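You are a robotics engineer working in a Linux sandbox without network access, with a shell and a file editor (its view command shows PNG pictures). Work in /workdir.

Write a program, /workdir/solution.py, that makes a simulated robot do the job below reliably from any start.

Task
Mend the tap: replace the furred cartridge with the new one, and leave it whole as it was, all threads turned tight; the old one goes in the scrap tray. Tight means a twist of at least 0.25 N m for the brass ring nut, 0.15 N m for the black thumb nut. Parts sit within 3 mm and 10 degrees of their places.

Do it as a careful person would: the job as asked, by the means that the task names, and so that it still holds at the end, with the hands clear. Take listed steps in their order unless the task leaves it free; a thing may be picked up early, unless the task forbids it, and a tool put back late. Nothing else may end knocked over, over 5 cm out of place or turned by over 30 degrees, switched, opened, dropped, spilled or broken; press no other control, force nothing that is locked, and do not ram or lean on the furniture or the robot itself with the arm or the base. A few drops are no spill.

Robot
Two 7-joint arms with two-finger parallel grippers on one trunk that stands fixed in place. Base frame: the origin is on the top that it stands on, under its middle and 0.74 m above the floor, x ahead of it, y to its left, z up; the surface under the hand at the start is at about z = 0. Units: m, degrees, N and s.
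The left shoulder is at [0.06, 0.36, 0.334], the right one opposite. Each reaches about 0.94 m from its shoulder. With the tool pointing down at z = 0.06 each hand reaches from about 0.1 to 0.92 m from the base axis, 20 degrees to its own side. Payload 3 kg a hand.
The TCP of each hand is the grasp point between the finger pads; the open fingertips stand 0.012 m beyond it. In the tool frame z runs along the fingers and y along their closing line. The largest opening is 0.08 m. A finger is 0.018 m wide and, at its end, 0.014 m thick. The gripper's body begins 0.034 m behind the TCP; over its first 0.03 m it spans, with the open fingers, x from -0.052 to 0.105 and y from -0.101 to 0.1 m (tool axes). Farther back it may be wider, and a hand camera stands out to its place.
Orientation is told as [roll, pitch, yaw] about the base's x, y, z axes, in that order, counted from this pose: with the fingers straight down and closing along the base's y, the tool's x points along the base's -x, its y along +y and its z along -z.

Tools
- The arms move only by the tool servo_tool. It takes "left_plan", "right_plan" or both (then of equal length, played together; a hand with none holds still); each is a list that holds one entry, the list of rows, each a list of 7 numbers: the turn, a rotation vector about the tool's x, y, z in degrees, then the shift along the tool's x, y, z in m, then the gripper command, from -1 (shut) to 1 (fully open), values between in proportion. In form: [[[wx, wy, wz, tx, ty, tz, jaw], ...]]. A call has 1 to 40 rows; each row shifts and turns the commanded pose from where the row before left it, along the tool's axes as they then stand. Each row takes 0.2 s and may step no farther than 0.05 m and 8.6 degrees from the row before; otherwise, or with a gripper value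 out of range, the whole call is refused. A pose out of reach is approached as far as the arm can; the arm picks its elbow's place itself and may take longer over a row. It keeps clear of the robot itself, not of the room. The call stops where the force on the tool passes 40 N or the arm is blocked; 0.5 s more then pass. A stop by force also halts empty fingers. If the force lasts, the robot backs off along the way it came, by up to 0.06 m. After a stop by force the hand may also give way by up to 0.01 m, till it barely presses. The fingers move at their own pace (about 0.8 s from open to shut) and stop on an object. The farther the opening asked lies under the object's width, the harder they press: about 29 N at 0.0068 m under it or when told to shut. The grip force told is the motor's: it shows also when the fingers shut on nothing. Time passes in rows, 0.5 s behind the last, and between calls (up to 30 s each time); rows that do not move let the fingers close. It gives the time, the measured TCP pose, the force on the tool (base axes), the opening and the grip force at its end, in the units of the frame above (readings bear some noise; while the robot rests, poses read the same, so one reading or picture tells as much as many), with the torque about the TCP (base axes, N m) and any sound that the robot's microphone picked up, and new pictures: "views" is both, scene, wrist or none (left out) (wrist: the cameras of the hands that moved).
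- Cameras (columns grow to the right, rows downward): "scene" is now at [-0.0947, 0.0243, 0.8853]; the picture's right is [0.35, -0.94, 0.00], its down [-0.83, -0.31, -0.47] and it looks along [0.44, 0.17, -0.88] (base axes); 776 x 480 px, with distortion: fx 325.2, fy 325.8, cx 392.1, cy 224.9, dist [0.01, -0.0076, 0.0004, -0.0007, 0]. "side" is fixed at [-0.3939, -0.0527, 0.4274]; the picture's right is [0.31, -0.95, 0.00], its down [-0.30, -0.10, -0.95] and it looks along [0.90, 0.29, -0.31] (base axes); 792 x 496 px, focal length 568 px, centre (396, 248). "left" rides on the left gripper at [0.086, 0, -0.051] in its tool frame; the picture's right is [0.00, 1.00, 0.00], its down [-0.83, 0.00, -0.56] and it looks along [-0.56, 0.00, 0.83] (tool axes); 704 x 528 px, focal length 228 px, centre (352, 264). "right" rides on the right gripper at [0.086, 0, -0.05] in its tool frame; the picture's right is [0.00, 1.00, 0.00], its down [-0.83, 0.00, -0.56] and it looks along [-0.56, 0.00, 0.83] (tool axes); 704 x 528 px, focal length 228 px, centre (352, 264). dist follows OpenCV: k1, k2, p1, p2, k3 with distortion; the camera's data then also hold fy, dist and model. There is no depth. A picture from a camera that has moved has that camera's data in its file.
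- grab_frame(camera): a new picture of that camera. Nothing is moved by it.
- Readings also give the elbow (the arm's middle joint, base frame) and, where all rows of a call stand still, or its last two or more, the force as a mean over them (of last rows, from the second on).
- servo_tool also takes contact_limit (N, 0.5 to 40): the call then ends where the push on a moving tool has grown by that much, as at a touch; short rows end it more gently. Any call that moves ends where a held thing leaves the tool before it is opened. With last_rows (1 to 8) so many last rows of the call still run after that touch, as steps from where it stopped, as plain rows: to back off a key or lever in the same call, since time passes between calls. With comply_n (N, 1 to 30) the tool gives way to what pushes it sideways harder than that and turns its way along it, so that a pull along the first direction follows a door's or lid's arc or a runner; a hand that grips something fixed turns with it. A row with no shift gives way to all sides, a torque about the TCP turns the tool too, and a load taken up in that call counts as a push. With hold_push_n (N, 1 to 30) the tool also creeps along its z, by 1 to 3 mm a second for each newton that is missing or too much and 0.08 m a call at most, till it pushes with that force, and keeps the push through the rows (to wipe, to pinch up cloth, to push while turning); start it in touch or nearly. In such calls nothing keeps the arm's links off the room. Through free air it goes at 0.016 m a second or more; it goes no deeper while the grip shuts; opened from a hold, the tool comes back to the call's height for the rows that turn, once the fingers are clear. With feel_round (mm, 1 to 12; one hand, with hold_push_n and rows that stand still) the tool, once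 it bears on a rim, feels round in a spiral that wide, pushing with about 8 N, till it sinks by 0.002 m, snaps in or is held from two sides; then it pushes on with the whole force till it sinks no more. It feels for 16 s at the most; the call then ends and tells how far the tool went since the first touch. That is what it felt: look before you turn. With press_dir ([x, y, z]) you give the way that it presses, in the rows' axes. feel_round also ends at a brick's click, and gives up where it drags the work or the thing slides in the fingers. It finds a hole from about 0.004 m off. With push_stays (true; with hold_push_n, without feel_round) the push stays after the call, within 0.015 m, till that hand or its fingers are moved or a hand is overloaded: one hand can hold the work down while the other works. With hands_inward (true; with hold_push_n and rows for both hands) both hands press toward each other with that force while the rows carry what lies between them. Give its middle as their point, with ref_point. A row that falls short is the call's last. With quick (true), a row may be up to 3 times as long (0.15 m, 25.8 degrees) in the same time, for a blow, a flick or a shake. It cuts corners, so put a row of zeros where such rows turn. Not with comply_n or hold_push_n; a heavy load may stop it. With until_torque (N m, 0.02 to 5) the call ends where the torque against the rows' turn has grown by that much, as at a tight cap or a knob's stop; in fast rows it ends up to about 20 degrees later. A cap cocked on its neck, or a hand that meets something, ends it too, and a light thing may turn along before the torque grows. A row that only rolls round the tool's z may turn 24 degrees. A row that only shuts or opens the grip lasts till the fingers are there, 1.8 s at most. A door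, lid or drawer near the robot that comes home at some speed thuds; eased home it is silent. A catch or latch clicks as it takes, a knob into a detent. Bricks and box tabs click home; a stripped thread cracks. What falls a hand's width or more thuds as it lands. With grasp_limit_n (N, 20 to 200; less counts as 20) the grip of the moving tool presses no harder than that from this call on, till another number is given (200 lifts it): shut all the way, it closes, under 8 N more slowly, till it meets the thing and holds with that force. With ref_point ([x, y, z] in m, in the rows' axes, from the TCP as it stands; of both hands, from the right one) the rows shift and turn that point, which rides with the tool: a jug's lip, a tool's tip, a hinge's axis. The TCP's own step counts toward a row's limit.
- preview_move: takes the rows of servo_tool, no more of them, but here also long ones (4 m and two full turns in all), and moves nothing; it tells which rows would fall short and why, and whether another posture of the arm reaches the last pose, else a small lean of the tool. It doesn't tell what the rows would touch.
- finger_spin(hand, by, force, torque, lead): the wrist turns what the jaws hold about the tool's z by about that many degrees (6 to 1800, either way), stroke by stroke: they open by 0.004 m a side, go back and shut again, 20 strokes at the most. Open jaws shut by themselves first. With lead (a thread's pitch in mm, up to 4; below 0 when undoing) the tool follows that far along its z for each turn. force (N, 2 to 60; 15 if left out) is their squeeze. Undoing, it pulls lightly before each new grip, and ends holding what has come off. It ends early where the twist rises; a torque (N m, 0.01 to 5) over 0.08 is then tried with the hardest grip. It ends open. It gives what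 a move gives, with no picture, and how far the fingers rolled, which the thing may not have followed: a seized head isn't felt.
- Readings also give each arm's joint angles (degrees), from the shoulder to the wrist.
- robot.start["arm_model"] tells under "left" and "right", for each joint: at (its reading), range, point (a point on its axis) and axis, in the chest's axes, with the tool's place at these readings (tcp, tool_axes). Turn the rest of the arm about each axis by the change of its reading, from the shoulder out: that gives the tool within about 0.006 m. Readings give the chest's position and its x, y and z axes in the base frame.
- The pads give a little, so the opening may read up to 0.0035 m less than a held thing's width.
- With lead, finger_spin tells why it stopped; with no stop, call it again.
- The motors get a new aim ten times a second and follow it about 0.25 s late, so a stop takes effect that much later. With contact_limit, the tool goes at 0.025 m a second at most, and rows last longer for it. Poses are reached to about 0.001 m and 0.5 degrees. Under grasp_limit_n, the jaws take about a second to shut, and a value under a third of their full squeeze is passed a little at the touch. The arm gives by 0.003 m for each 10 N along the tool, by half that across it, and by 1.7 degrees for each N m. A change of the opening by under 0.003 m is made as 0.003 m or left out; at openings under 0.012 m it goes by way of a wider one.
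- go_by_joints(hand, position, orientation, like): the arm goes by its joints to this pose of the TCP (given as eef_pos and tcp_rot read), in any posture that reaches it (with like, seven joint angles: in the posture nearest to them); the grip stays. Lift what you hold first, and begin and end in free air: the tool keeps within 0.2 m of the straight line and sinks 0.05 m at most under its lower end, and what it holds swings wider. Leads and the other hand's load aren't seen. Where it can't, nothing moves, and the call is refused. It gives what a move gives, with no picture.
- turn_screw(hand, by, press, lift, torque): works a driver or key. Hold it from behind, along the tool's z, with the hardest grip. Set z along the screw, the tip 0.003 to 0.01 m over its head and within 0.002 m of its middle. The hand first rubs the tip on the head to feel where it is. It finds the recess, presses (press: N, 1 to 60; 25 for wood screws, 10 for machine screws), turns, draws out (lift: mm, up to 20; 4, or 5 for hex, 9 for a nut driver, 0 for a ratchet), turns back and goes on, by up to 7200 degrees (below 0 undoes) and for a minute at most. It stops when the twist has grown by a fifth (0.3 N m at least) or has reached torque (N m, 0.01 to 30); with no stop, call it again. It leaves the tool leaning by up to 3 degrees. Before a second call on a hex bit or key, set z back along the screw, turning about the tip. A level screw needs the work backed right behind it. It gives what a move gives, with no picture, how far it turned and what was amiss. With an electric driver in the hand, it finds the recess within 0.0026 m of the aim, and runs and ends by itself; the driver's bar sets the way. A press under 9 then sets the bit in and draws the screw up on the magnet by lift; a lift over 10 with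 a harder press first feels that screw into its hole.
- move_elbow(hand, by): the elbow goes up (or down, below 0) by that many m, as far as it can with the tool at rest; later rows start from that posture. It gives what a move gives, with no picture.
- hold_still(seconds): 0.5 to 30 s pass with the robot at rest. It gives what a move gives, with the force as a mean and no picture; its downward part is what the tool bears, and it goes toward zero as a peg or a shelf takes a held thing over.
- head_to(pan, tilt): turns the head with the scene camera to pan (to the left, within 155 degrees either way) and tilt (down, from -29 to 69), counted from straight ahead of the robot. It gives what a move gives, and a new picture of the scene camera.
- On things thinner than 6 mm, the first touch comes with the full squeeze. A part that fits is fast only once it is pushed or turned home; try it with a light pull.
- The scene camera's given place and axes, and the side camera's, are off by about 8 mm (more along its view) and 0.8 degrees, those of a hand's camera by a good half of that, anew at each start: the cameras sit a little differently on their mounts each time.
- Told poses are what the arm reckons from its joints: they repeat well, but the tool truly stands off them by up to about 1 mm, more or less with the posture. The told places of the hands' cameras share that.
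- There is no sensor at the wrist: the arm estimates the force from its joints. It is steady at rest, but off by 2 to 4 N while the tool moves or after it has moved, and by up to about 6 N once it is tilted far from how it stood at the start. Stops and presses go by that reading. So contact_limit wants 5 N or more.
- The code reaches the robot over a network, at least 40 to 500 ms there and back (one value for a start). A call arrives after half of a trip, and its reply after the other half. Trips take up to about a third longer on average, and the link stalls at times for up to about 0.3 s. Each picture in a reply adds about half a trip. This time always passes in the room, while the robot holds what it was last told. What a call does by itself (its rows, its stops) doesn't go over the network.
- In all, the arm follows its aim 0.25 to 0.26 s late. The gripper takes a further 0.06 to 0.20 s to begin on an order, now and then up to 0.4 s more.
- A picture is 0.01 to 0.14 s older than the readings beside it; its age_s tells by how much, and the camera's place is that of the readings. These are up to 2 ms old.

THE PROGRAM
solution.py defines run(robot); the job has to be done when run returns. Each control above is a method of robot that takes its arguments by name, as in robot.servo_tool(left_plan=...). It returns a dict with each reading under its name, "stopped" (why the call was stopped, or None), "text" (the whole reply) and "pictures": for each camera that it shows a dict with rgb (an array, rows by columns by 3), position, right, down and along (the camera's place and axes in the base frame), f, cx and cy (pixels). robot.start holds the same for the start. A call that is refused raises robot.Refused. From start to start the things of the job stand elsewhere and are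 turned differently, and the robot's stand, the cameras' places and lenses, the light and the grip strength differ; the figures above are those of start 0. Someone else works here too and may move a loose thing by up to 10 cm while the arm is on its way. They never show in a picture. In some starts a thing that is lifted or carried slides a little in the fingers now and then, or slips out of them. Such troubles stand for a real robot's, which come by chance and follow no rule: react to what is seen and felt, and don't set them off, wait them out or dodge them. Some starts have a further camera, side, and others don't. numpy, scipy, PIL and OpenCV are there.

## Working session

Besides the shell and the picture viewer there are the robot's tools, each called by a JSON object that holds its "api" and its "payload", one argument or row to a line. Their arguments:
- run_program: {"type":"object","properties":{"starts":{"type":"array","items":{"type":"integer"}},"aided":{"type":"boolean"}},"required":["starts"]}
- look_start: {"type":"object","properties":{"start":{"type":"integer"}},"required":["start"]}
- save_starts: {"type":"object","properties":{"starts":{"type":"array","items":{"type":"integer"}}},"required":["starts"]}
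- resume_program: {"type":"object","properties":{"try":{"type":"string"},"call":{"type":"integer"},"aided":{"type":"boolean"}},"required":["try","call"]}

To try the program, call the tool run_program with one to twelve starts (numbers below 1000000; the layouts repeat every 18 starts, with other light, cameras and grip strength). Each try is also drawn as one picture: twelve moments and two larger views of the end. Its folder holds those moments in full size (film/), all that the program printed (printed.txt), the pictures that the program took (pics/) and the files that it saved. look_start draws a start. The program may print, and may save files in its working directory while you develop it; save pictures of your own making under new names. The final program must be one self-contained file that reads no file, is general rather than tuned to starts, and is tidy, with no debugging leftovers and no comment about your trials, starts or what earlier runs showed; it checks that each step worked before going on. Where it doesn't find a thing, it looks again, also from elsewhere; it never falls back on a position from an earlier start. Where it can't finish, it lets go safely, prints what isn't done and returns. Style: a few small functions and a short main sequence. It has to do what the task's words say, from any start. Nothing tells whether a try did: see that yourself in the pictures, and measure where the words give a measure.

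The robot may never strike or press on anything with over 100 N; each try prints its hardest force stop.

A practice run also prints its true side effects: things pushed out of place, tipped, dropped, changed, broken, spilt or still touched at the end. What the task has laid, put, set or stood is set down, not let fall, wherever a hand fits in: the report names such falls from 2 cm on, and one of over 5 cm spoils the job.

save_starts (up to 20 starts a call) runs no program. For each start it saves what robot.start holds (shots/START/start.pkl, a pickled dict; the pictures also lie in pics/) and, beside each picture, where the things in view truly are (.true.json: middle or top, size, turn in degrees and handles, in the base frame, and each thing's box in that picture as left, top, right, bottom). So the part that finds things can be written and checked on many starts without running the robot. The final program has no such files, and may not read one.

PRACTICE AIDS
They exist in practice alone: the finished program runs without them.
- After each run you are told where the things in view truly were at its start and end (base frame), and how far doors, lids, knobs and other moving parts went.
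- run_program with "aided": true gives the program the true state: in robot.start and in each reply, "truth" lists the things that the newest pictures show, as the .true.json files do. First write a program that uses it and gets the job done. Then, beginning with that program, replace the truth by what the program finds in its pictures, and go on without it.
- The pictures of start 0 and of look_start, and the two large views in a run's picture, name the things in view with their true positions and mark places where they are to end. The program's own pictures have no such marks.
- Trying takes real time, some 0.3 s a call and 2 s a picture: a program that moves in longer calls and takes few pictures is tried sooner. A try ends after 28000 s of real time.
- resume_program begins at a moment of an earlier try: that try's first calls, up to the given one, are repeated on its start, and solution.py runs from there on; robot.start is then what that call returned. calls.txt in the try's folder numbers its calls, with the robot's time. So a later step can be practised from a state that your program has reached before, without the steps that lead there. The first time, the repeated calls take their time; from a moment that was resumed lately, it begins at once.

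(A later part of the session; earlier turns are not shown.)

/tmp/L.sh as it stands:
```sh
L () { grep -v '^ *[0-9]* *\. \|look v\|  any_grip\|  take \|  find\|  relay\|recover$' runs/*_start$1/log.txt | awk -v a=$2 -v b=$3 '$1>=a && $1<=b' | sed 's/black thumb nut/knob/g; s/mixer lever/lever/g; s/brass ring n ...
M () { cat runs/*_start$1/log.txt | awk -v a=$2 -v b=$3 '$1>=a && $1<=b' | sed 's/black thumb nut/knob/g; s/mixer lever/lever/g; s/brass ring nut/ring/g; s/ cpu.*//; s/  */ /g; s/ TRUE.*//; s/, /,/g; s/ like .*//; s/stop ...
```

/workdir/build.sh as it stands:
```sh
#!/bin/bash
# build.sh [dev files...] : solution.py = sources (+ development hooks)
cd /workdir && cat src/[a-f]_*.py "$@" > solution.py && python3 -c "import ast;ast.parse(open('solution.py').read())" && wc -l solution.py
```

```bash
cd /workdir && cat src/d_arm.py src/e_find.py
```

```text
# --------------------------------------------------------------------- arm

def lean(tool):
    return tilt(tool @ DOWN)


def hover(tool):
    """Where the straight, slow approach to a pose begins."""
    return tool @ twist((0, 0, -np.clip(0.2 - tool[2, 3], 0.035, 0.09) - lean(tool) / 1500))


def stages(way, bend, roll):
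    """Joint angles along a way, so close that no joint bends and the tool doesn't roll by more between them."""
    return [way[0]] + [joints for a, b in zip(way, way[1:]) for joints in
                       np.linspace(a, b, int((abs(b - a) / ([bend] * 6 + [roll])).max()) + 2)[1:]]


class Arm:
    """One arm: its readings, its kinematics and its moves.

    grasp is the load's pose in the tool's frame; mount corrects the told pose of the hand's camera.
    aim is the pose that it last set out for; mishaps are such poses after which something went wrong.
    """

    def __init__(self, robot, hand):
        self.robot, self.hand, self.reply = robot, hand, robot.start
        self.model = {key: np.array(value) for key, value in robot.start["arm_model"][hand].items()}
        self.chest, self.home = np.eye(4), np.eye(4)
        self.chest[:3] = np.c_[np.transpose(robot.start["chest axes"]), robot.start["chest position"]]
        self.home[:3] = np.c_[self.model["tool_axes"].T, self.model["tcp"]]
        self.screws = np.zeros((7, 4, 4))
        self.screws[:, :3, :3] = np.cross(np.eye(3), self.model["axis"][:, None])
        self.screws[:, :3, 3] = np.cross(self.model["point"], self.model["axis"])
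        self.shoulder, self.side = apply(self.chest, self.model["point"][0]), self.model["axis"][0, 2]
        self.jaw, self.mount, self.calibrated = 1.0, np.eye(4), False
        self.load = self.grasp = self.held_gap = None
        self.aim, self.mishaps, self.snapped = self.pose, [], False
        self.bearing = heading(self.pose[:3, 3] - self.shoulder)
        self.choose_parking([0.4], np.zeros((1, 3)))

    def choose_parking(self, heights, points):
        """Where the arm waits: drawn in, near the bearing that it began at, and as high as there is room."""
        for z, turn in product(heights, (0, 8, -8, 16, -16, 24, -24)):
            goal = pose((*self.shoulder[:2], z), self.bearing + turn) @ pose(0.34 * X) @ DOWN
            if (joints := self.solve(goal)) is not None and self.clearance(joints, points, 0.08) > 0.025:
                self.parking, self.points_at_rest = goal, self.points(joints)
                return

    def read(self, name):
        return np.array(self.reply[f"{self.hand}_{name}"])

    @property
    def pose(self):
        return pose(self.read("eef_pos"), *self.read("tcp_rot")[::-1]) @ DOWN

    @property
    def gap(self):
        return float(self.read("finger_gap"))

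    @property
    def parked(self):
        return apart(self.pose, self.parking) < 0.02

    @property
    def slipped(self):
        return self.load and ("left the tool" in (self.reply["stopped"] or "") or abs(self.gap - self.held_gap) > 0.004)

    def forward(self, joints):
        """The tool's pose, and each joint's place and axis."""
        angles = np.radians(joints - self.model["at"])[:, None, None]
        steps = np.eye(4) + np.sin(angles) * self.screws + (1 - np.cos(angles)) * self.screws @ self.screws
        links = np.array(list(accumulate(steps, np.matmul, initial=self.chest)))[1:]
        places, axes = [np.einsum("jik,jk->ji", links[:, :3, :3], self.model[key]) for key in ("point", "axis")]
        return links[-1] @ self.home, places + links[:, :3, 3], axes

    def refine(self, joints, goal):
        """Joint angles for a pose, found from a guess with the third joint left as it is, or None."""
        for _ in range(14):
            tool, places, axes = self.forward(joints)
            error = np.r_[goal[:3, 3] - tool[:3, 3], turn_of(goal @ inv(tool))]
            if norm(error) < 2e-4:
                return joints
            jacobian = np.c_[np.cross(axes, tool[:3, 3] - places), axes].T * [1, 1, 0, 1, 1, 1, 1]
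            step = jacobian.T @ np.linalg.solve(jacobian @ jacobian.T + 1e-4 * np.eye(6), error)
            joints = joints + np.degrees(step) / max(1, abs(step).max() / 0.4)
        return None

    def room(self, joints):
        return np.minimum(joints - self.model["range"][:, 0], self.model["range"][:, 1] - joints)

    def solve(self, goal):
        """Joint angles for a pose, with the elbow straight up and clear of the limits, or None."""
        bearing = heading(goal[:3, 3] - 0.2 * goal[:3, 2] - self.shoulder)
        roll = bearing + 90 - heading(goal[:3, 1] + goal[:3, 2] * goal[2, 1] / (1.001 - goal[2, 2]))
        joints = self.refine(np.array([self.side * bearing, 0, 0, 140, 0, 40, self.side * roll]), goal)
        if joints is None:
            return None
        middle = self.model["range"].mean(1)
        joints = (joints - middle + 180) % 360 + middle - 180
        return joints if (self.room(joints) > [20, 10, 0, 0.5, 15, 12, 10]).all() and joints[3] > 35 else None

    def wrist(self, joints):
        """The tool's pose, and the middles of balls of 0.07 m that cover the wrist, the forearm and the elbow."""
        tool, places, _ = self.forward(joints)
        return tool, np.array([tool[:3, 3] - 0.155 * tool[:3, 2], tool[:3, 3] - 0.23 * tool[:3, 2],
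                               *np.linspace(places[5], places[3], 4)])

    def points(self, joints):
        """Points that stand for this hand, wrist and shoulder, for the other arm to keep clear of."""
        tool, balls = self.wrist(joints)
        hinge = self.forward(joints)[2][1]
        shoulder = self.shoulder + np.r_[np.outer((-0.07, 0.07), hinge), np.outer((0, -0.1, -0.2), Z)]
        hand, spokes = apply(tool, hand_points(self.gap)), Rotation.create_group("I").apply(X)
        return np.concatenate([hand, *(balls[:, None] + 0.07 * spokes), *(shoulder[:, None] + 0.1 * spokes)])

    def hand_clearance(self, tool, points, gap):
        """How near the hand and its load come to the points, and the gripper's body to the table."""
        local = apply(inv(tool), points[cdist([tool[:3, 3] - 0.04 * tool[:3, 2]], points)[0] < 0.16])
        of_load = box_distance(apply(inv(self.grasp), local), self.load.low, self.load.high) if self.load else 1
        return min(hand_distance(local, gap), of_load, bottom(tool, BODY_CORNERS))

    def clearance(self, joints, points, gap):
        """The same for all of the arm from the elbow on."""
        tool, balls = self.wrist(joints)
        return min(self.hand_clearance(tool, points, gap), cdist(balls, points).min() - 0.07, balls[:, 2].min() - 0.07)

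    def mishaps_near(self, goal):
        return sum(apart(goal, mishap) < 0.04 and turned(goal, mishap) < 25 for mishap in self.mishaps)

    def cost(self, goal, points, gap, margin):
        """How awkward it is to come down to a pose; infinite if it is out of reach or too near the points."""
        if self.hand_clearance(goal, points, gap) < margin or (low := self.solve(goal)) is None:
            return np.inf
        high = self.solve(hover(goal))
        if high is None or self.clearance(high, points, gap) < 0.022:
            return np.inf
        if self.solve(between(goal, hover(goal), 0.5)) is None or any(
                self.clearance(joints, points, gap) < margin for joints in np.linspace(low, high, 4, endpoint=False)):
            return np.inf
        strain = 1 - np.minimum(self.room(low), self.room(high)) / [30, 20, 1, 8, 30, 20, 60]
        roll = abs(high[6] - self.read("joint angles")[6])
        return strain.clip(0).sum() + roll / 400 + 2 * self.mishaps_near(hover(goal))

    def call(self, tool, **options):
        """Use a tool of the robot; tell why it stopped, if it did."""
        self.reply = getattr(self.robot, tool)(**options)
        self.snapped |= "snap" in str(self.reply.get("heard"))
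        if self.slipped:
            raise Retry(f"the {self.load.name} slipped")
        return self.reply["stopped"] or ""

    def follow(self, path, **options):
        """Run through the poses, one a row."""
        steps = [inv(a) @ b for a, b in zip([self.pose] + path, path)]
        rows = [[*np.degrees(turn_of(step)).tolist(), *step[:3, 3].tolist(), self.jaw] for step in steps]
        for first in range(0, len(rows), 40):
            plan = {f"{self.hand}_plan": [rows[first:first + 40]]}
            if stopped := self.call("servo_tool", views="none", **plan, **options):
                return stopped
        return ""

    def move(self, goal, step=0.012, **options):
        start = self.pose
        rows = int(max(apart(start, goal) / step, turned(start, goal) / 6)) + 1
        return self.follow([between(start, goal, (k + 1) / rows) for k in range(rows)], **options)

    def settle(self, goal, within=0.0005):
        """Go straight to a pose, in a few goes if need be."""
        for _ in range(4):
            if apart(self.pose, goal) < within and turned(self.pose, goal) < 1200 * within:
                return
            if stopped := self.move(goal):
                raise Retry(f"the {self.hand} hand was stopped ({stopped})")
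        if apart(self.pose, goal) > 0.004:
            raise Retry(f"the {self.hand} hand fell short")

    def creep(self, goal, force=7):
        """Go toward a pose till something is touched, the last bit very slowly; tell how far short it ended."""
        if (way := apart(self.pose, goal)) > 0.02:
            self.move(between(goal, self.pose, 0.012 / way), step=0.005, contact_limit=force)
        self.move(goal, step=0.0012, contact_limit=force)
        return apart(self.pose, goal)

    def press(self, force):
        """Push down on what is just under the tool, so slowly that the force is hardly passed."""
        self.move(raised(self.pose, -0.018), step=0.0006, contact_limit=force)

    def wind_back(self, way):
        """Roll the hand back, so that the wrist has room for strokes that way (1 is clockwise)."""
        start, angle = self.pose, self.side * (self.model["range"][6].mean() - self.read("joint angles")[6]) - 100 * way
        self.follow([start @ pose(yaw=roll) for roll in np.linspace(0, angle, int(abs(angle) / 8) + 2)[1:]])

    def jaws(self, gap):
        self.jaw = float(np.clip(gap / 0.04 - 1, -1, 1))
        self.follow([self.pose])

    def close_on(self, goal, width):
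        """From over a pose, come down to it and shut the jaws on something of that width."""
        if self.creep(goal) > 0.004:
            raise Retry("the fingers met something on the way down")
        self.settle(goal)
        self.jaws(0)
        if abs(self.gap - width) > 0.004:
            raise Retry("the jaws did not get what they were to take")

    def hold(self, part, grasp):
        self.load, self.grasp, self.held_gap, self.jaw, part.pose = part, grasp, self.gap, -1.0, None

    def rise(self):
        """Draw the hand straight back, and bring the elbow up if turning a nut has swung it aside."""
        stopped = self.move(hover(self.pose), step=0.008)
        if not stopped and abs(self.read("joint angles")[2]) > 45:
            self.wind_back(0)
            self.call("move_elbow", hand=self.hand, by=0.3)
        return stopped

    def withdraw(self):
        self.jaws(opening(self.gap))
        self.rise()

    def let_go(self):
        self.load.pose, self.load = self.pose @ self.grasp, None
        self.withdraw()

    def in_free_air(self, joints, points):
        tool = self.forward(joints)[0]
        lowest = bottom(tool @ self.grasp, self.load.corners) if self.load else tool[2, 3]
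        return lowest > 0.05 and self.clearance(joints, points, self.gap) > 0.02

    def route(self, goal, points):
        """The lowest and straightest clear way to over a pose, as joint angles to pass, or None."""
        now = self.read("joint angles")
        for detour, height in product((0, -0.07, 0.07, -0.14, 0.14), np.arange(0.1, 0.5, 0.025)):
            first, last = [raised(end, max(0, height - end[2, 3])) for end in (self.pose, goal)]
            way = [self.refine(now, first), self.solve(last)]
            if way[0] is None or self.room(way[0]).min() < (-3 if lean(first) < 3 else 1):
                way[0] = now
            if detour and way[1] is not None:
                halfway = self.forward(np.mean(way, axis=0))[0]
                outward = pose(yaw=heading(halfway[:3, 3] - self.shoulder))[:3, 0]
                way.insert(1, self.solve(twist(detour * outward) @ halfway))
            if any(joints is None for joints in way):
                continue
            if all(self.in_free_air(joints, points) for joints in stages(way, 4, 10)):
                return way
        return None

    def swing(self, joints):
        """Go by the joints to a posture; if that is refused, follow the same way in rows."""
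        tool = self.forward(joints)[0]
        orientation = Rotation.from_matrix((tool @ DOWN)[:3, :3]).as_euler("xyz", degrees=True)
        try:
            stopped = self.call("go_by_joints", hand=self.hand, position=tool[:3, 3].tolist(),
                                orientation=orientation.tolist(), like=joints.tolist())
        except self.robot.Refused:
            stopped = self.follow([self.forward(on)[0] for on in stages([self.read("joint angles"), joints], 1, 3)[1:]])
        if stopped or apart(self.pose, tool) > 0.02:
            raise Retry(f"the {self.hand} hand did not get there ({stopped or 'out of reach'})")

    def travel(self, goal, points):
        """Rise, go across by the joints in short stages, and come down to a pose."""
        self.aim = goal
        if apart(self.pose, goal) < 0.015 and turned(self.pose, goal) < 16:
            return self.settle(goal, 0.0015)
        if (way := self.route(goal, points)) is None:
            raise Retry("there is no free way for the hand")
        if (rise := self.forward(way[0])[0][2, 3] - self.pose[2, 3]) > 0.005:
            self.move(raised(self.pose, rise))
        for joints in stages([self.read("joint angles")] + way[1:], 60, 360)[1:]:
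            self.swing(joints)
        self.settle(goal, 0.0015)


# ----------------------------------------------------------------- finding

HIGH = 0.34   # a hand at this height is over everything on the table


class Lookout:
    """Moves the hands about the table, one at a time, and finds things with their cameras."""

    def __init__(self, robot):
        self.robot, self.arms = robot, [Arm(robot, hand) for hand in ("left", "right")]
        self.scene = Scene([arm.shoulder for arm in self.arms])
        self.arm = self.worker = None

    def other(self, arm):
        return self.arms[arm is self.arms[0]]

    def obstacles(self, arm, *without):
        """What an arm has to keep clear of while the other is parked."""
        return np.r_[self.scene.obstacles(*without), self.other(arm).points_at_rest]

    def in_the_way(self):
        """What the working arm has to keep clear of now."""
        other = self.other(self.arm)
        return np.r_[self.scene.obstacles(), other.points(other.read("joint angles"))]

    def go(self, goal):
        self.arm.travel(goal, self.in_the_way())

    def use(self, arm):
        """Park the other arm, and work with this one from now on."""
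        self.arm = self.other(arm)
        if not self.arm.parked:
            self.go(self.arm.parking)
        self.arm = arm
        if not arm.calibrated:
            self.calibrate()

    def look(self):
        arm = self.arm
        screens = [(arm, gripper(arm.gap), arm.pose)]
        if arm.load:
            screens.append((arm.load, arm.load.solids, arm.pose @ arm.grasp))
        picture = self.robot.grab_frame(camera=arm.hand)["pictures"][arm.hand]
        return View(picture, self.scene.things, arm.mount, screens)

    def look_around(self, at, height):
        """Views of a point from three sides, from as near over it and as near that height as the arm can."""
        arm, views, points = self.arm, [], self.in_the_way()
        levels = height + np.arange(-0.12, 0.2, 0.04)
        stations = np.concatenate([grid(at, 0.24, 0.04) + z * Z for z in levels if z > 0.11])
        stations = stations[norm((stations - (*at[:2], height)) * (1, 1, 0.5), axis=1).argsort()]
        for roll in (-80, 45, 170)[::1 if arm.read("joint angles")[6] > -45 else -1]:
            for station in stations:
                goal = pose(station, heading(station - arm.shoulder) + arm.side * roll) @ DOWN
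                joints = arm.solve(goal)
                if joints is None or arm.mishaps_near(goal) or not arm.in_free_air(joints, points):
                    continue
                if arm.route(goal, points):
                    self.go(goal)
                    views.append(self.look())
                    break
        return views

    def guess(self, thing, views, middle, radius, step):
        """Rough poses of a thing near a point. A part may be on the table, in the tray or caught on the tap's stem."""
        scene, places, patches = self.scene, grid(middle, radius, step), []
        places = places[scene.from_edge(places) > -0.02]
        if thing in scene.parts:
            places[:, 2] = scene.floor(places)
            by_tray = (abs(apply(inv(scene.tray.pose), places)[:, :2]) < scene.tray.high[:2] + 0.01).all(1)
            patches, places = list(coloured_patches(thing, views, places[by_tray])), places[~by_tray]
            if norm(middle[:2] - scene.tap.pose[:2, 3]) < radius + 0.02:
                patches.append(scene.tap.pose[:3, 3] + np.outer(np.arange(thing.seat, 0.165, 0.002), Z))
        return guesses(thing, views, chain(patches, coloured_patches(thing, views, places)), step, thing.rests)

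    def recognise(self, thing, views, middle, radius):
        """The likeliest pose of a thing near a point, if it is sure enough, or None."""
        scene, found = self.scene, self.guess(thing, views, middle, radius, thing.size / 20)
        ways_up = [[where for where in found if round(tilt(where) / 90) == way] for way in (0, 1, 2)]
        starts = [where for alike in ways_up for where in alike[:6]]
        if thing in scene.parts:
            starts += [scene.settled(thing, fit(thing, start, views, FREE)) for start in starts]
        where, share = likeliest(thing, [start for start in starts if scene.may_be_at(thing, start)], views, FLAT)
        if share and thing in (scene.old, scene.new):
            where, share = likeliest(thing, [where @ pose(yaw=spin) for spin in YAWS], views, FLAT)
        return scene.tidied(thing, where) if share > thing.sure and scene.may_be_at(thing, where) else None

    def head_views(self):
        yield [View(self.robot.start["pictures"]["scene"], self.scene.things)]
        yield [View(self.robot.start["pictures"][arm.hand], self.scene.things) for arm in self.arms]
        for pan in (35, 0, -35):
            yield [View(self.robot.head_to(pan=pan, tilt=60)["pictures"]["scene"], self.scene.things)]

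    def survey(self):
        """Find the tap, choose the arm that works on it, and find all else on the table."""
        scene = self.scene
        whole = scene.whole_tap(scene.parts[:3])
        found = (self.recognise(whole, views, np.array([0.4, 0]), 0.65) for views in self.head_views())
        where = next((where for where in found if where is not None), None)
        if where is None:
            raise GiveUp("the tap is not to be seen")
        scene.place_tap(where, scene.parts[:5])
        self.worker = min(self.arms, key=lambda arm: norm(where[:3, 3] - arm.shoulder))
        self.use(self.worker)
        for arm in self.arms:
            arm.choose_parking((0.62, 0.56, 0.5), scene.obstacles())
        self.use(self.worker)
        self.find_missing(where[:3, 3])

    def find_missing(self, near):
        for thing in [self.scene.tray] + self.scene.parts:
            if thing.pose is None:
                self.search(thing, near)

    def find_leaflet(self, views, near):
        for views in chain([views], self.head_views()):
            self.scene.leaflet.pose = self.recognise(self.scene.leaflet, views, near, 0.6)
            if self.scene.leaflet.pose is not None:
                return
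        raise GiveUp("the leaflet, which the hands must keep clear of, is not to be seen")

    def calibrate(self):
        """Correct the camera's told place by the tap, seen from all sides. The worker also maps the table."""
        arm, scene = self.arm, self.scene
        stack, at = scene.stack(), scene.tap.pose[:3, 3]
        whole, views = scene.whole_tap(stack), []
        for height in (HIGH, 0.21):
            views += self.look_around(at, height)
            if scene.leaflet.pose is None:
                self.find_leaflet(views, at)
        step = whole.size / 40
        patches = coloured_patches(whole, views, grid(at, 0.05, step))
        starts = guesses(whole, views, patches, step, [pose(yaw=heading(scene.tap.pose[:3, 0]))])
        where = fit(whole, (starts + [scene.tap.pose])[0], views, FLAT, (0.003, 0.003, 0.005) + (0.005,) * 3,
                    reaches=(20, 16, 12, 8, 6, 4, 3, 2, 2))
        if evidence(whole, where, views)[1] < whole.sure:
            raise Retry("the tap is not seen well enough")
        arm.mount, arm.calibrated = inv(views[0].told) @ views[0].pose, True
        if arm is self.worker:
            scene.place_tap(where, stack)
            points = grid(at, 0.8, 0.02)
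            bare = [view.sees(points) & (view.shows("table", points, 2) > 0.3) for view in views]
            scene.map_table(points, np.any(bare, axis=0))

    def confirm(self, thing):
        """Take one picture; if the thing is about where it should be, set its pose right."""
        leeway = ON_STEM if self.scene.on_tap(thing.pose) else FLAT
        where, share = measure(thing, thing.pose, [self.look()], leeway)
        thing.pose = self.scene.tidied(thing, where) if share > thing.sure else None
        return thing.pose is not None

    def is_bare(self, at, radius):
        """Take one picture; tell whether nothing has been put on the table round a point."""
        view, points = self.look(), grid(at, radius, 0.004)
        in_plain_view = np.all([view.sees(points + aside) for aside in grid((0, 0), 0.015, 0.01)], axis=0)
        return (view.shows("table", points[in_plain_view], 2) < 0.1).sum() < 18

    def inspect(self, thing, at):
        """Look closely at a place; tell whether the thing lies there, in whatever way."""
        thing.pose = None
        views = self.look_around(at, at[2] + max(0.12, thing.high[2] + 0.07))
        thing.pose = self.recognise(thing, views, at, 0.02 + thing.size / 2)
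        return thing.pose is not None

    def search(self, thing, near):
        """Look for a thing from high up, first around a point and then from other places."""
        thing.pose = None
        others = [spot for spot in grid(near, 0.6, 0.2) if cdist([spot], self.scene.table).min() < 0.05]
        for station in [near] + sorted(others, key=lambda spot: norm(spot - near))[1:]:
            if not self.arm.load:
                self.use(self.worker if norm(station - self.worker.shoulder) < 0.85 else self.other(self.worker))
            views = self.look_around(station, HIGH)
            starts = distinct(self.guess(thing, views, station, 0.4, thing.size / 12), thing.size / 8)
            leads = [fit(thing, start, views, FLAT, reaches=(5, 3, 2, 2)) for start in starts[:20]]
            for lead in distinct(sorted(leads, key=lambda lead: -evidence(thing, lead, views)[0]), thing.size / 2)[:3]:
                if self.inspect(thing, lead[:3, 3]):
                    return
        raise GiveUp(f"the {thing.name} is not to be found")

    def find(self, thing, near):
        if not self.inspect(thing, near):
            self.search(thing, near)

    def check_on(self, thing):
        """Make sure where a thing is that should be under the hand; tell whether it was there."""
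        expected = thing.pose
        if not self.confirm(thing):
            self.find(thing, expected[:3, 3])
        return apart(thing.pose, expected) < 0.01 and turned(thing.pose, expected) < 15

    def check_grasp(self):
        """Look whether the load has slid in the fingers, across the line of sight, and note how it sits then."""
        arm, view = self.arm, self.look()
        expected = arm.pose @ arm.grasp
        where, _ = measure(arm.load, expected, [view], IN_HAND, axes=arm.pose)
        ray = expected[:3, 3] - view.pose[:3, 3]
        if tilt(inv(expected) @ where) > 4:
            arm.grasp = inv(arm.pose) @ where
            raise Retry(f"the {arm.load.name} turned in the fingers")
        if norm(np.cross(where[:3, 3] - expected[:3, 3], ray / norm(ray))) > 0.0018:
            arm.grasp = inv(arm.pose) @ twist((where - expected)[:3, 3]) @ expected
```

```bash
cd /workdir && cat dev/L.sh; source dev/L.sh; L 199 705 760 | cut -c1-220 | head -50
```

```text
L () { grep -v '^ *[0-9]* *\. \|look v\|  any_grip\|  take \|  find\|  relay\|recover$' $(ls -d /workdir/runs/*_start$1 | tail -1)/log.txt | awk -v a=$2 -v b=$3 '$1>=a && $1<=b' | sed 's/black thumb nut/knob/g; s/mixer lever/lever/g; s/brass ring nut/ring/g; s/ cpu.*//; s/  */ /g' | cut -c1-170; }
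M () { cat $(ls -d /workdir/runs/*_start$1 | tail -1)/log.txt | awk -v a=$2 -v b=$3 '$1>=a && $1<=b' | sed 's/black thumb nut/knob/g; s/mixer lever/lever/g; s/brass ring nut/ring/g; s/ cpu.*//; s/  */ /g; s/, /,/g; s/ like .*\]//; s/stopped in row \([0-9]*\) ([a-z ]*): the force on the tool/STOP\1/' | cut -c1-${4:-190}; }
 716 = grasp [-0.5 0.2 1.2] tilt 0.4 turn 0.5 share 0.52 (375.5 247.2 173.8 y-135 t0) 
 716 insert (375.5 246.8 124.5 y117 t180)
 735 = confirm chrome cover@(375.5 246.8 100.3 y-135 t0) share 0.59 
 735 !!! Trying again: the chrome cover is not on its seat.
 738 fit_on chrome cover@(375.5 246.8 100.3 y-135 t0)
 740 = confirm chrome cover@(375.5 246.8 98.9 y-135 t0) share 0.55 
 751 = grasp [0.7 0.1 1.6] tilt 0.2 turn 0.2 share 0.54 (375.4 247.0 173.8 y-135 t0) 
 751 insert (375.5 246.8 124.5 y153 t180)
```

```bash
cd /workdir && source dev/L.sh; M 199 714 775 200 | head -70; grep -i "force stop\|hardest" runs/042_start199/printed.txt | head
```

```text
 714 . l joints (375.4 246.5 224.9 y117 t0) gap 55.0 F [-1.1,2.3,-1.5] q [20,-29,0,165,0,44,-43] 
 716 . l rows (375.4 247.2 200.3 y117 t0) gap 55.0 F [-1.2,2.7,-1.4] q [20,-25,0,166,0,38,-43] 
 716 look v042
 716 = grasp [-0.5 0.2 1.2] tilt 0.4 turn 0.5 share 0.52 (375.5 247.2 173.8 y-135 t0) 
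 716 insert (375.5 246.8 124.5 y117 t180)
 719 . l creep (375.3 246.9 134.7 y117 t0) gap 55.0 F [-0.9,0.7,-1.0] q [20,-12,0,168,0,24,-44] 
 722 . l creep (375.5 246.6 126.4 y117 t1) gap 55.0 F [-0.1,1.1,-0.9] q [20,-10,0,168,0,22,-43] STOP10 changed by as much as was asked; the 
 723 . l rows (375.4 246.6 126.4 y117 t0) gap 76.8 F [0.4,0.9,-0.4] q [20,-10,0,168,-1,22,-42] 
 724 . l rows (375.1 246.6 143.8 y117 t0) gap 76.8 F [0.2,2.6,-0.2] q [20,-14,0,168,0,26,-43] 
 725 . l rows (375.1 246.7 143.7 y117 t1) gap 29.5 F [0.0,2.4,-0.2] q [20,-14,0,168,0,26,-43] 
 730 . l creep (375.2 246.6 138.7 y117 t0) gap 29.5 F [0.7,-0.2,1.9] q [20,-12,0,168,0,25,-43] STOP21 passed its limit at 40 N (the reading ['heard: snap']
 731 . l rows (375.1 246.8 143.7 y117 t0) gap 29.5 F [0.5,-0.3,-0.5] q [20,-14,0,168,0,26,-43] 
 732 . l rows (375.0 246.8 143.6 y117 t0) gap 55.4 F [0.4,-0.3,-0.5] q [20,-14,0,168,0,26,-43] 
 733 . l rows (375.1 246.8 143.6 y117 t0) gap 77.5 F [0.3,-0.4,-0.3] q [20,-14,0,168,0,26,-43] 
 735 . l rows (375.7 246.5 200.5 y117 t0) gap 77.5 F [-1.0,1.5,-0.4] q [20,-24,0,166,0,39,-43] 
 735 look v043
 735 = confirm chrome cover@(375.5 246.8 100.3 y-135 t0) share 0.59 
 735 !!! Trying again: the chrome cover is not on its seat.
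 735 recover
 736 . l rows (375.7 246.5 200.3 y117 t1) gap 77.5 F [-1.0,1.4,-0.5] q [20,-24,0,166,0,39,-43] 
 738 . l rows (375.8 246.4 235.8 y117 t0) gap 77.5 F [-1.2,0.8,-0.5] q [20,-30,0,164,0,47,-43] 
 738 fit_on chrome cover@(375.5 246.8 100.3 y-135 t0)
 738 take chrome cover@(375.5 246.8 100.3 y-135 t0)
 739 . l rows (375.9 246.4 235.6 y117 t1) gap 77.5 F [-1.2,0.5,-0.4] q [20,-30,0,164,0,47,-43] 
 740 . l joints (375.4 246.7 200.1 y153 t0) gap 77.5 F [-1.1,0.1,0.3] q [19,-25,0,166,0,39,-8] 
 740 look v044
 740 = confirm chrome cover@(375.5 246.8 98.9 y-135 t0) share 0.55 
 744 . l creep (375.2 247.0 137.5 y153 t0) gap 77.5 F [-1.0,0.6,1.2] q [19,-12,1,168,0,24,-7] 
 747 . l creep (375.5 246.8 125.3 y153 t0) gap 77.5 F [-0.8,0.5,0.7] q [19,-9,1,168,1,22,-7] 
 748 . l rows (375.4 246.4 125.3 y153 t0) gap 55.0 F [-0.8,0.6,0.8] q [19,-9,1,168,0,22,-7] 
 751 . l rows (375.4 247.0 200.3 y153 t0) gap 55.0 F [1.2,-1.3,-0.5] q [19,-25,1,166,1,39,-7] ['heard: pop']
 751 look v045
 751 = grasp [0.7 0.1 1.6] tilt 0.2 turn 0.2 share 0.54 (375.4 247.0 173.8 y-135 t0) 
 751 insert (375.5 246.8 124.5 y153 t180)
 754 . l creep (375.9 246.8 134.8 y153 t0) gap 55.0 F [0.2,-0.7,-0.4] q [19,-12,1,168,1,24,-8] 
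 757 . l creep (375.8 246.7 126.7 y153 t0) gap 55.0 F [-0.3,-0.4,0.3] q [19,-10,1,168,1,22,-8] STOP9 changed by as much as was asked; the c 
 758 . l rows (375.8 246.7 126.6 y153 t0) gap 76.8 F [0.5,-0.3,-0.2] q [19,-10,1,168,1,22,-8] 
 759 . l rows (375.4 246.7 144.0 y153 t0) gap 76.8 F [0.4,0.8,-1.3] q [19,-14,1,168,1,26,-8] 
 760 . l rows (375.5 246.7 143.8 y153 t0) gap 29.5 F [0.4,0.7,-0.9] q [19,-14,1,168,1,26,-8] 
 765 . l creep (375.9 246.7 138.6 y153 t0) gap 29.5 F [-0.1,1.8,-0.3] q [19,-12,1,168,1,25,-8] STOP22 changed by as much as was asked; the ['heard: snap']
 766 . l rows (375.6 246.8 143.4 y153 t0) gap 29.5 F [0.4,1.2,-1.1] q [19,-14,1,168,1,26,-7] 
 767 . l rows (375.7 246.8 143.4 y153 t0) gap 55.4 F [0.3,1.1,-0.9] q [19,-14,1,168,1,26,-7] 
 768 . l rows (375.7 246.6 143.3 y153 t0) gap 77.5 F [0.7,2.4,-1.0] q [19,-14,1,168,0,25,-7] 
 770 . l rows (375.3 246.9 201.0 y153 t0) gap 77.5 F [0.3,3.3,-1.0] q [19,-25,1,166,0,38,-7] 
 770 look v046
 770 = confirm chrome cover@(375.5 246.8 99.1 y-135 t0) share 0.57 
 770 fit_on lever@(403.3 582.8 0.1 y-91 t0)
 770 take lever@(403.3 582.8 0.1 y-91 t0)
 772 . l rows (375.3 247.0 200.7 y153 t0) gap 59.5 F [0.3,3.5,-1.0] q [19,-25,1,166,0,38,-7] 
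 774 . l joints (403.1 582.7 104.1 y-90 t0) gap 59.5 F [-0.3,0.4,-0.5] q [-31,5,-2,154,0,21,57] 
 774 look v047
 774 = confirm lever@(403.1 582.0 0.1 y-91 t0) share 0.64 
```

```bash
cd /workdir && source dev/L.sh; M 198 500 560 200 | head -50
```

```text
 500 . l rows (407.3 370.8 152.1 y71 t0) gap 8.4 F [1.1,-0.6,-0.3] q [1,-13,-3,166,-2,28,-109] 
 501 . l rows (407.3 370.0 200.8 y71 t0) gap 8.4 F [0.5,-1.4,-1.3] q [1,-22,-3,164,-2,38,-109] 
 504 . l joints (374.6 247.7 199.8 y135 t0) gap 8.4 F [1.2,0.4,-1.4] q [19,-25,0,166,0,38,-26] 
 504 look v036
 504 = grasp [-0.6 0.1 1.2] tilt 3.7 turn 4.2 share 0.53 (374.7 247.5 136.8 y-135 t0) 
 504 insert (374.6 247.5 141.0 y135 t180)
 507 . l creep (375.1 246.9 164.8 y136 t0) gap 8.4 F [2.1,-0.6,-2.7] q [19,-18,1,167,0,31,-25] STOP9 changed by as much as was asked; the c 
 509 . l creep (375.2 247.1 160.8 y136 t0) gap 8.4 F [0.4,-1.9,-3.2] q [19,-17,1,168,0,30,-25] STOP8 changed by as much as was asked; the c 
 514 . l feel (375.1 246.8 140.0 y136 t0) gap 8.4 F [1.0,-0.7,-0.2] q [19,-13,1,168,0,25,-24] stopped in row 4 (left hand): it sank and bears again,or is held from two sides; the comm 
 515 . l creep (375.1 246.8 140.0 y136 t0) gap 8.4 F [1.1,-0.4,0.5] q [19,-13,1,168,0,25,-24] STOP2 changed by as much as was asked; the c 
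 518 . l creep (375.1 246.8 140.0 y136 t0) gap 8.4 F [0.2,-0.1,1.2] q [19,-13,1,168,0,25,-24] STOP11 changed by as much as was asked; the 
 519 . l rows (375.1 246.8 140.0 y136 t0) gap 30.4 F [0.9,0.1,0.2] q [19,-13,1,168,0,25,-24] 
 522 . l rows (375.3 247.0 200.2 y136 t0) gap 30.4 F [0.4,-0.8,-1.4] q [19,-25,1,166,0,39,-25] 
 522 look v037
 522 = confirm new cartridge@(374.6 247.5 80.2 y-135 t0) share 0.51 
 522 !!! Trying again: the new cartridge is not on its seat.
 522 recover
 523 . l rows (375.3 247.0 199.9 y136 t0) gap 52.5 F [0.3,-0.7,-1.4] q [19,-25,1,166,0,39,-25] 
 525 . l rows (374.9 246.8 235.3 y136 t0) gap 52.5 F [1.8,0.4,0.4] q [19,-30,1,164,0,46,-25] 
 525 fit_on new cartridge@(374.6 247.5 80.2 y-135 t0)
 525 take new cartridge@(374.6 247.5 80.2 y-135 t0)
 526 . l rows (374.9 246.7 235.3 y136 t0) gap 31.5 F [1.7,0.4,0.4] q [19,-30,1,164,0,46,-25] 
 529 . l joints (374.8 247.4 200.2 y45 t0) gap 31.5 F [1.1,-0.7,-0.8] q [20,-25,0,166,0,39,-114] 
 529 look v038
 529 = confirm new cartridge@(374.6 247.5 77.6 y-134 t0) share 0.46 
 532 . l creep (375.1 247.4 152.0 y46 t0) gap 31.5 F [0.7,-2.1,0.7] q [20,-15,0,168,0,28,-114] 
 534 . l creep (375.1 247.3 141.7 y46 t0) gap 31.5 F [1.1,0.1,-0.2] q [20,-13,0,168,0,25,-114] 
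 535 . l rows (374.3 247.5 140.1 y46 t0) gap 31.5 F [1.0,-1.1,-0.3] q [20,-13,0,168,-1,25,-114] 
 536 . l rows (374.2 247.4 140.0 y46 t0) gap 31.5 F [0.8,-0.9,-0.5] q [20,-13,0,168,-1,25,-114] 
 537 . l rows (374.9 247.9 141.0 y46 t1) gap 31.5 F [1.8,-0.6,0.0] q [20,-13,-1,168,1,25,-115] 
 538 . l rows (374.9 247.8 140.9 y46 t0) gap 31.5 F [0.7,-0.3,-0.5] q [20,-13,0,168,-1,25,-114] 
 539 . l rows (374.2 247.3 141.2 y45 t0) gap 8.4 F [1.0,-1.4,0.5] q [20,-13,0,168,-1,25,-114] 
 541 . l rows (374.2 246.8 199.8 y46 t0) gap 8.4 F [2.3,0.5,-0.3] q [20,-25,0,166,-1,39,-114] 
 541 look v039
 541 = grasp [-1.3 0. 1.8] tilt 2.3 turn 2.3 share 0.51 (374.3 247.0 136.8 y-134 t0) 
 541 insert (374.6 247.5 141.0 y45 t180)
 544 . l creep (374.6 246.9 164.5 y46 t0) gap 8.4 F [1.1,0.0,-2.9] q [20,-18,-1,168,-1,31,-114] STOP9 changed by as much as was asked; the c 
 546 . l creep (374.8 247.1 162.1 y46 t0) gap 8.4 F [0.7,-0.2,-0.9] q [20,-18,-1,168,-1,30,-114] STOP7 changed by as much as was asked; the c 
 551 . l feel (374.1 247.5 141.0 y45 t1) gap 8.4 F [1.4,-1.7,0.4] q [21,-13,-1,169,0,24,-116] stopped in row 4 (left hand): it sank and bears again,or is held from two sides; the comm 
 552 . l creep (374.7 247.2 140.8 y45 t0) gap 8.4 F [0.6,-0.9,0.7] q [21,-13,-1,168,-1,25,-114] STOP3 changed by as much as was asked; the c 
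 555 . l creep (374.5 247.1 140.8 y45 t0) gap 8.4 F [0.0,-0.7,0.8] q [21,-13,-1,168,-1,25,-114] STOP12 changed by as much as was asked; the 
 556 . l rows (374.5 247.1 140.7 y45 t0) gap 30.4 F [-0.2,-0.5,0.3] q [21,-13,-1,168,-1,25,-114] 
 558 . l rows (373.9 247.4 199.9 y45 t0) gap 30.4 F [-0.3,-0.3,-1.0] q [21,-25,-1,166,-1,38,-114] 
 558 look v040
 558 = confirm new cartridge@(374.6 247.5 77.3 y-135 t0) share 0.48 
 558 fit_on ring@(584.8 447.0 0.1 y-108 t0)
 558 take ring@(584.8 447.0 0.1 y-108 t0)
 560 . l rows (373.9 247.4 199.7 y45 t0) gap 70.3 F [-0.2,-0.3,-1.1] q [21,-25,-1,166,-1,38,-114] 
```

```bash
cd /workdir && ./build.sh && grep -n "open(\|hook\|truth\|imwrite\|pickle" solution.py; python3 -m pyflakes solution.py 2>/dev/null; awk 'length>120' solution.py | wc -l; cp solution.py /workdir/dev/solution_final_a.py
```

```text
1504 solution.py
0
```

{"api": "run_program", "payload": {
  "starts": [206,207,208,209,210,211,212,213,214,215,216,217]
}}

```text
start 206: the program ran to its end; ended at 1239 s after 424 calls; force stops 0; side effects: none; picture: runs/043_start206/film.png
truly, at the start (base frame, m): cartridge middle [0.265, -0.092, 0.04], turned 12.0 degrees; mixer lever middle [0.34, -0.212, 0.139], turned -45.0 degrees; chrome cover middle [0.318, -0.191, 0.112], turned -45.0 degrees; black thumb nut middle [0.318, -0.191, 0.158], turned -45.0 degrees; mixer scrap top [0.495, -0.382, 0.004], turned -45.0 degrees; leaflet middle [0.581, -0.022, 0.133], turned -30.0 degrees; scrap tray middle [0.495, -0.382, 0.015], turned -45.0 degrees
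truly, at the end (base frame, m): cartridge middle [0.317, -0.192, 0.117], turned -45.0 degrees; mixer lever middle [0.34, -0.213, 0.139], turned -45.0 degrees; brass ring nut middle [0.318, -0.191, 0.111], turned 70.0 degrees; chrome cover middle [0.318, -0.191, 0.112], turned -32.0 degrees; black thumb nut middle [0.318, -0.191, 0.158], turned 17.0 degrees; furred cartridge middle [0.495, -0.383, 0.044], turned -90.0 degrees; mixer scrap top [0.495, -0.382, 0.004], turned -45.0 degrees; leaflet middle [0.581, -0.022, 0.133], turned -30.0 degrees; scrap tray middle [0.495, -0.382, 0.015], turned -45.0 degrees
Trying again: the chrome cover slipped.
Trying again: the new cartridge slipped.
The tap is mended.

start 207: the program ran to its end; ended at 981 s after 315 calls; force stops 0; side effects: none; picture: runs/043_start207/film.png
truly, at the start (base frame, m): cartridge middle [0.47, 0.339, 0.04], turned 40.0 degrees; mixer lever middle [0.353, 0.226, 0.139], turned -135.0 degrees; chrome cover middle [0.375, 0.247, 0.112], turned -135.0 degrees; black thumb nut middle [0.375, 0.247, 0.158], turned -135.0 degrees; mixer scrap top [0.184, 0.071, 0.004], turned -135.0 degrees; leaflet middle [0.494, -0.022, 0.133], turned -128.0 degrees
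truly, at the end (base frame, m): cartridge middle [0.374, 0.248, 0.117], turned -135.0 degrees; mixer lever middle [0.353, 0.226, 0.139], turned -135.0 degrees; chrome cover middle [0.375, 0.247, 0.112], turned -135.0 degrees; black thumb nut middle [0.375, 0.247, 0.158], turned -67.0 degrees; furred cartridge middle [0.184, 0.071, 0.044], turned -180.0 degrees; mixer scrap top [0.184, 0.071, 0.004], turned -135.0 degrees; leaflet middle [0.494, -0.022, 0.133], turned -128.0 degrees; scrap tray middle [0.184, 0.071, 0.015], turned -135.0 degrees
The tap is mended.

start 208: the program ran to its end; ended at 949 s after 326 calls; force stops 0; side effects: none; picture: runs/043_start208/film.png
truly, at the start (base frame, m): cartridge middle [0.22, -0.266, 0.04], turned -53.0 degrees; mixer lever middle [0.34, -0.212, 0.139], turned -45.0 degrees; chrome cover middle [0.318, -0.191, 0.112], turned -45.0 degrees; black thumb nut middle [0.318, -0.191, 0.158], turned -45.0 degrees; mixer scrap top [0.495, -0.382, 0.004], turned -45.0 degrees; leaflet middle [0.592, -0.084, 0.133], turned -27.0 degrees; scrap tray middle [0.495, -0.382, 0.015], turned -45.0 degrees
truly, at the end (base frame, m): cartridge middle [0.317, -0.192, 0.117], turned -44.0 degrees; mixer lever middle [0.34, -0.212, 0.139], turned -45.0 degrees; chrome cover middle [0.318, -0.191, 0.112], turned -45.0 degrees; black thumb nut middle [0.318, -0.191, 0.158], turned 56.0 degrees; furred cartridge middle [0.496, -0.381, 0.044], turned -72.0 degrees; mixer scrap top [0.495, -0.382, 0.004], turned -45.0 degrees; leaflet middle [0.592, -0.084, 0.133], turned -27.0 degrees; scrap tray middle [0.495, -0.382, 0.015], turned -45.0 degrees
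The tap is mended.

start 209: the program ran to its end; ended at 893 s after 319 calls; force stops 0; side effects: none; picture: runs/043_start209/film.png
truly, at the start (base frame, m): cartridge middle [0.511, 0.407, 0.04], turned 29.0 degrees; mixer lever middle [0.353, 0.226, 0.139], turned -135.0 degrees; chrome cover middle [0.375, 0.247, 0.112], turned -135.0 degrees; black thumb nut middle [0.375, 0.247, 0.158], turned -135.0 degrees; mixer scrap top [0.184, 0.071, 0.004], turned -135.0 degrees; leaflet middle [0.606, 0.057, 0.133], turned -140.0 degrees
truly, at the end (base frame, m): cartridge middle [0.374, 0.248, 0.117], turned -136.0 degrees; mixer lever middle [0.353, 0.226, 0.139], turned -136.0 degrees; chrome cover middle [0.375, 0.247, 0.112], turned -134.0 degrees; black thumb nut middle [0.375, 0.247, 0.158], turned -46.0 degrees; furred cartridge middle [0.185, 0.07, 0.044], turned -180.0 degrees; mixer scrap top [0.184, 0.071, 0.004], turned -135.0 degrees; leaflet middle [0.606, 0.057, 0.133], turned -140.0 degrees; scrap tray middle [0.184, 0.071, 0.015], turned -135.0 degrees
The tap is mended.

start 210: the program ran to its end; ended at 1015 s after 327 calls; force stops 0; side effects: none; picture: runs/043_start210/film.png
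truly, at the start (base frame, m): cartridge middle [0.433, 0.15, 0.04], turned -156.0 degrees; mixer lever middle [0.353, 0.226, 0.139], turned -135.0 degrees; chrome cover middle [0.375, 0.247, 0.112], turned -135.0 degrees; black thumb nut middle [0.375, 0.247, 0.158], turned -135.0 degrees; mixer scrap top [0.184, 0.071, 0.004], turned -135.0 degrees; leaflet middle [0.676, 0.07, 0.133], turned -136.0 degrees
truly, at the end (base frame, m): cartridge middle [0.374, 0.248, 0.117], turned -135.0 degrees; mixer lever middle [0.353, 0.225, 0.139], turned -136.0 degrees; chrome cover middle [0.375, 0.247, 0.112], turned -136.0 degrees; black thumb nut middle [0.375, 0.247, 0.158], turned -48.0 degrees; furred cartridge middle [0.184, 0.07, 0.044], turned -180.0 degrees; mixer scrap top [0.184, 0.071, 0.004], turned -135.0 degrees; scrap tray middle [0.184, 0.071, 0.015], turned -135.0 degrees; leaflet middle [0.676, 0.07, 0.133], turned -136.0 degrees
The tap is mended.

start 211: the program ran to its end; ended at 1194 s after 445 calls; force stops 0; side effects: mixer scrap was pushed out of place; picture: runs/043_start211/film.png
truly, at the start (base frame, m): cartridge middle [0.084, -0.163, 0.04], turned 69.0 degrees; mixer lever middle [0.34, -0.212, 0.139], turned -45.0 degrees; chrome cover middle [0.318, -0.191, 0.112], turned -45.0 degrees; black thumb nut middle [0.318, -0.191, 0.158], turned -45.0 degrees; mixer scrap top [0.495, -0.382, 0.004], turned -45.0 degrees; leaflet middle [0.566, -0.01, 0.133], turned -61.0 degrees
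truly, at the end (base frame, m): cartridge middle [0.084, -0.163, 0.04], turned 69.0 degrees; mixer lever middle [0.385, -0.543, 0.011], turned -109.0 degrees; brass ring nut middle [0.726, -0.6, 0.013], turned 137.0 degrees; chrome cover middle [0.264, -0.046, 0.014], turned -18.0 degrees; black thumb nut middle [0.186, -0.004, 0.009], turned 88.0 degrees; furred cartridge middle [0.717, -0.615, 0.061], turned 59.0 degrees; mixer scrap top [0.7, -0.598, 0.004], turned -126.0 degrees; scrap tray middle [0.7, -0.598, 0.015], turned -126.0 degrees
Trying again: the brass ring nut slipped.
Trying again: there was no room to take the brass ring nut.
Stopped: there is no place for the furred cartridge. Not done: scrap the furred cartridge, fit on the new cartridge, fit on the brass ring nut, fit on the chrome cover, fit on the mixer lever, fit on the black thumb nut.

start 212: the program ran to its end; ended at 955 s after 318 calls; force stops 0; side effects: none; picture: runs/043_start212/film.png
truly, at the start (base frame, m): cartridge middle [0.447, 0.387, 0.04], turned -95.0 degrees; mixer lever middle [0.353, 0.226, 0.139], turned -135.0 degrees; chrome cover middle [0.375, 0.247, 0.112], turned -135.0 degrees; black thumb nut middle [0.375, 0.247, 0.158], turned -135.0 degrees; mixer scrap top [0.184, 0.071, 0.004], turned -135.0 degrees; leaflet middle [0.581, 0.06, 0.133], turned -123.0 degrees
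truly, at the end (base frame, m): cartridge middle [0.374, 0.248, 0.117], turned -135.0 degrees; mixer lever middle [0.353, 0.226, 0.139], turned -135.0 degrees; chrome cover middle [0.375, 0.247, 0.112], turned -135.0 degrees; black thumb nut middle [0.375, 0.247, 0.158], turned -66.0 degrees; furred cartridge middle [0.184, 0.07, 0.044], turned -180.0 degrees; mixer scrap top [0.184, 0.071, 0.004], turned -135.0 degrees; leaflet middle [0.581, 0.06, 0.133], turned -123.0 degrees; scrap tray middle [0.184, 0.071, 0.015], turned -135.0 degrees
The tap is mended.

start 213: the program ran to its end; ended at 1032 s after 327 calls; force stops 0; side effects: none; picture: runs/043_start213/film.png
truly, at the start (base frame, m): cartridge middle [0.15, -0.081, 0.04], turned 14.0 degrees; mixer lever middle [0.34, -0.212, 0.139], turned -45.0 degrees; chrome cover middle [0.318, -0.191, 0.112], turned -45.0 degrees; black thumb nut middle [0.318, -0.191, 0.158], turned -45.0 degrees; mixer scrap top [0.495, -0.382, 0.004], turned -45.0 degrees; leaflet middle [0.625, -0.032, 0.133], turned -35.0 degrees; scrap tray middle [0.495, -0.382, 0.015], turned -45.0 degrees
truly, at the end (base frame, m): cartridge middle [0.317, -0.192, 0.117], turned -45.0 degrees; mixer lever middle [0.34, -0.213, 0.139], turned -45.0 degrees; chrome cover middle [0.318, -0.191, 0.112], turned -44.0 degrees; black thumb nut middle [0.318, -0.191, 0.158], turned 53.0 degrees; mixer scrap top [0.495, -0.382, 0.004], turned -45.0 degrees; scrap tray middle [0.495, -0.382, 0.015], turned -45.0 degrees; leaflet middle [0.625, -0.032, 0.133], turned -35.0 degrees
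The tap is mended.

start 214: the program ran to its end; ended at 972 s after 327 calls; force stops 0; side effects: none; picture: runs/043_start214/film.png
truly, at the start (base frame, m): cartridge middle [0.341, 0.376, 0.04], turned 54.0 degrees; mixer lever middle [0.318, 0.19, 0.139], turned -135.0 degrees; chrome cover middle [0.339, 0.212, 0.112], turned -135.0 degrees; black thumb nut middle [0.339, 0.212, 0.158], turned -135.0 degrees; mixer scrap top [0.148, 0.035, 0.004], turned -135.0 degrees; leaflet middle [0.539, 0.08, 0.133], turned -148.0 degrees
truly, at the end (base frame, m): cartridge middle [0.339, 0.213, 0.117], turned -136.0 degrees; mixer lever middle [0.317, 0.191, 0.139], turned -136.0 degrees; chrome cover middle [0.339, 0.212, 0.112], turned -135.0 degrees; black thumb nut middle [0.339, 0.212, 0.158], turned -40.0 degrees; furred cartridge middle [0.148, 0.034, 0.044], turned 144.0 degrees; mixer scrap top [0.149, 0.035, 0.004], turned -135.0 degrees; leaflet middle [0.539, 0.08, 0.133], turned -148.0 degrees; scrap tray middle [0.149, 0.035, 0.015], turned -135.0 degrees
The tap is mended.

start 215: the program ran to its end; ended at 919 s after 317 calls; force stops 0; side effects: none; picture: runs/043_start215/film.png
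truly, at the start (base frame, m): cartridge middle [0.559, 0.327, 0.04], turned 173.0 degrees; mixer lever middle [0.318, 0.19, 0.139], turned -135.0 degrees; chrome cover middle [0.339, 0.212, 0.112], turned -135.0 degrees; black thumb nut middle [0.339, 0.212, 0.158], turned -135.0 degrees; mixer scrap top [0.148, 0.035, 0.004], turned -135.0 degrees; leaflet middle [0.592, -0.053, 0.133], turned -134.0 degrees
truly, at the end (base frame, m): cartridge middle [0.339, 0.213, 0.117], turned -135.0 degrees; mixer lever middle [0.318, 0.19, 0.139], turned -135.0 degrees; chrome cover middle [0.339, 0.212, 0.112], turned -135.0 degrees; black thumb nut middle [0.339, 0.212, 0.158], turned -39.0 degrees; furred cartridge middle [0.148, 0.035, 0.044], turned 144.0 degrees; mixer scrap top [0.148, 0.035, 0.004], turned -135.0 degrees; scrap tray middle [0.148, 0.035, 0.015], turned -135.0 degrees; leaflet middle [0.592, -0.053, 0.133], turned -134.0 degrees
The tap is mended.

start 216: the program ran to its end; ended at 991 s after 313 calls; force stops 0; side effects: none; picture: runs/043_start216/film.png
truly, at the start (base frame, m): cartridge middle [0.409, 0.372, 0.04], turned 160.0 degrees; mixer lever middle [0.353, 0.226, 0.139], turned -135.0 degrees; chrome cover middle [0.375, 0.247, 0.112], turned -135.0 degrees; black thumb nut middle [0.375, 0.247, 0.158], turned -135.0 degrees; mixer scrap top [0.184, 0.071, 0.004], turned -135.0 degrees; leaflet middle [0.581, 0.045, 0.133], turned -122.0 degrees; scrap tray middle [0.184, 0.071, 0.015], turned -135.0 degrees
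truly, at the end (base frame, m): cartridge middle [0.374, 0.248, 0.117], turned -135.0 degrees; mixer lever middle [0.353, 0.225, 0.139], turned -135.0 degrees; chrome cover middle [0.375, 0.247, 0.112], turned -135.0 degrees; black thumb nut middle [0.375, 0.247, 0.158], turned -44.0 degrees; furred cartridge middle [0.186, 0.07, 0.044], turned 180.0 degrees; mixer scrap top [0.184, 0.071, 0.004], turned -135.0 degrees; leaflet middle [0.581, 0.045, 0.133], turned -122.0 degrees; scrap tray middle [0.184, 0.071, 0.015], turned -135.0 degrees
The tap is mended.

start 217: the program ran to its end; ended at 902 s after 301 calls; force stops 0; side effects: none; picture: runs/043_start217/film.png
truly, at the start (base frame, m): cartridge middle [0.425, 0.401, 0.04], turned 69.0 degrees; mixer lever middle [0.353, 0.226, 0.139], turned -135.0 degrees; chrome cover middle [0.375, 0.247, 0.112], turned -135.0 degrees; black thumb nut middle [0.375, 0.247, 0.158], turned -135.0 degrees; mixer scrap top [0.184, 0.071, 0.004], turned -135.0 degrees; leaflet middle [0.588, 0.072, 0.133], turned -152.0 degrees
truly, at the end (base frame, m): cartridge middle [0.374, 0.248, 0.117], turned -135.0 degrees; mixer lever middle [0.353, 0.226, 0.139], turned -135.0 degrees; chrome cover middle [0.375, 0.247, 0.112], turned -90.0 degrees; black thumb nut middle [0.375, 0.247, 0.158], turned -68.0 degrees; furred cartridge middle [0.184, 0.068, 0.044], turned -180.0 degrees; mixer scrap top [0.184, 0.071, 0.004], turned -135.0 degrees; leaflet middle [0.588, 0.072, 0.133], turned -152.0 degrees; scrap tray middle [0.184, 0.071, 0.015], turned -135.0 degrees
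The tap is mended.
```

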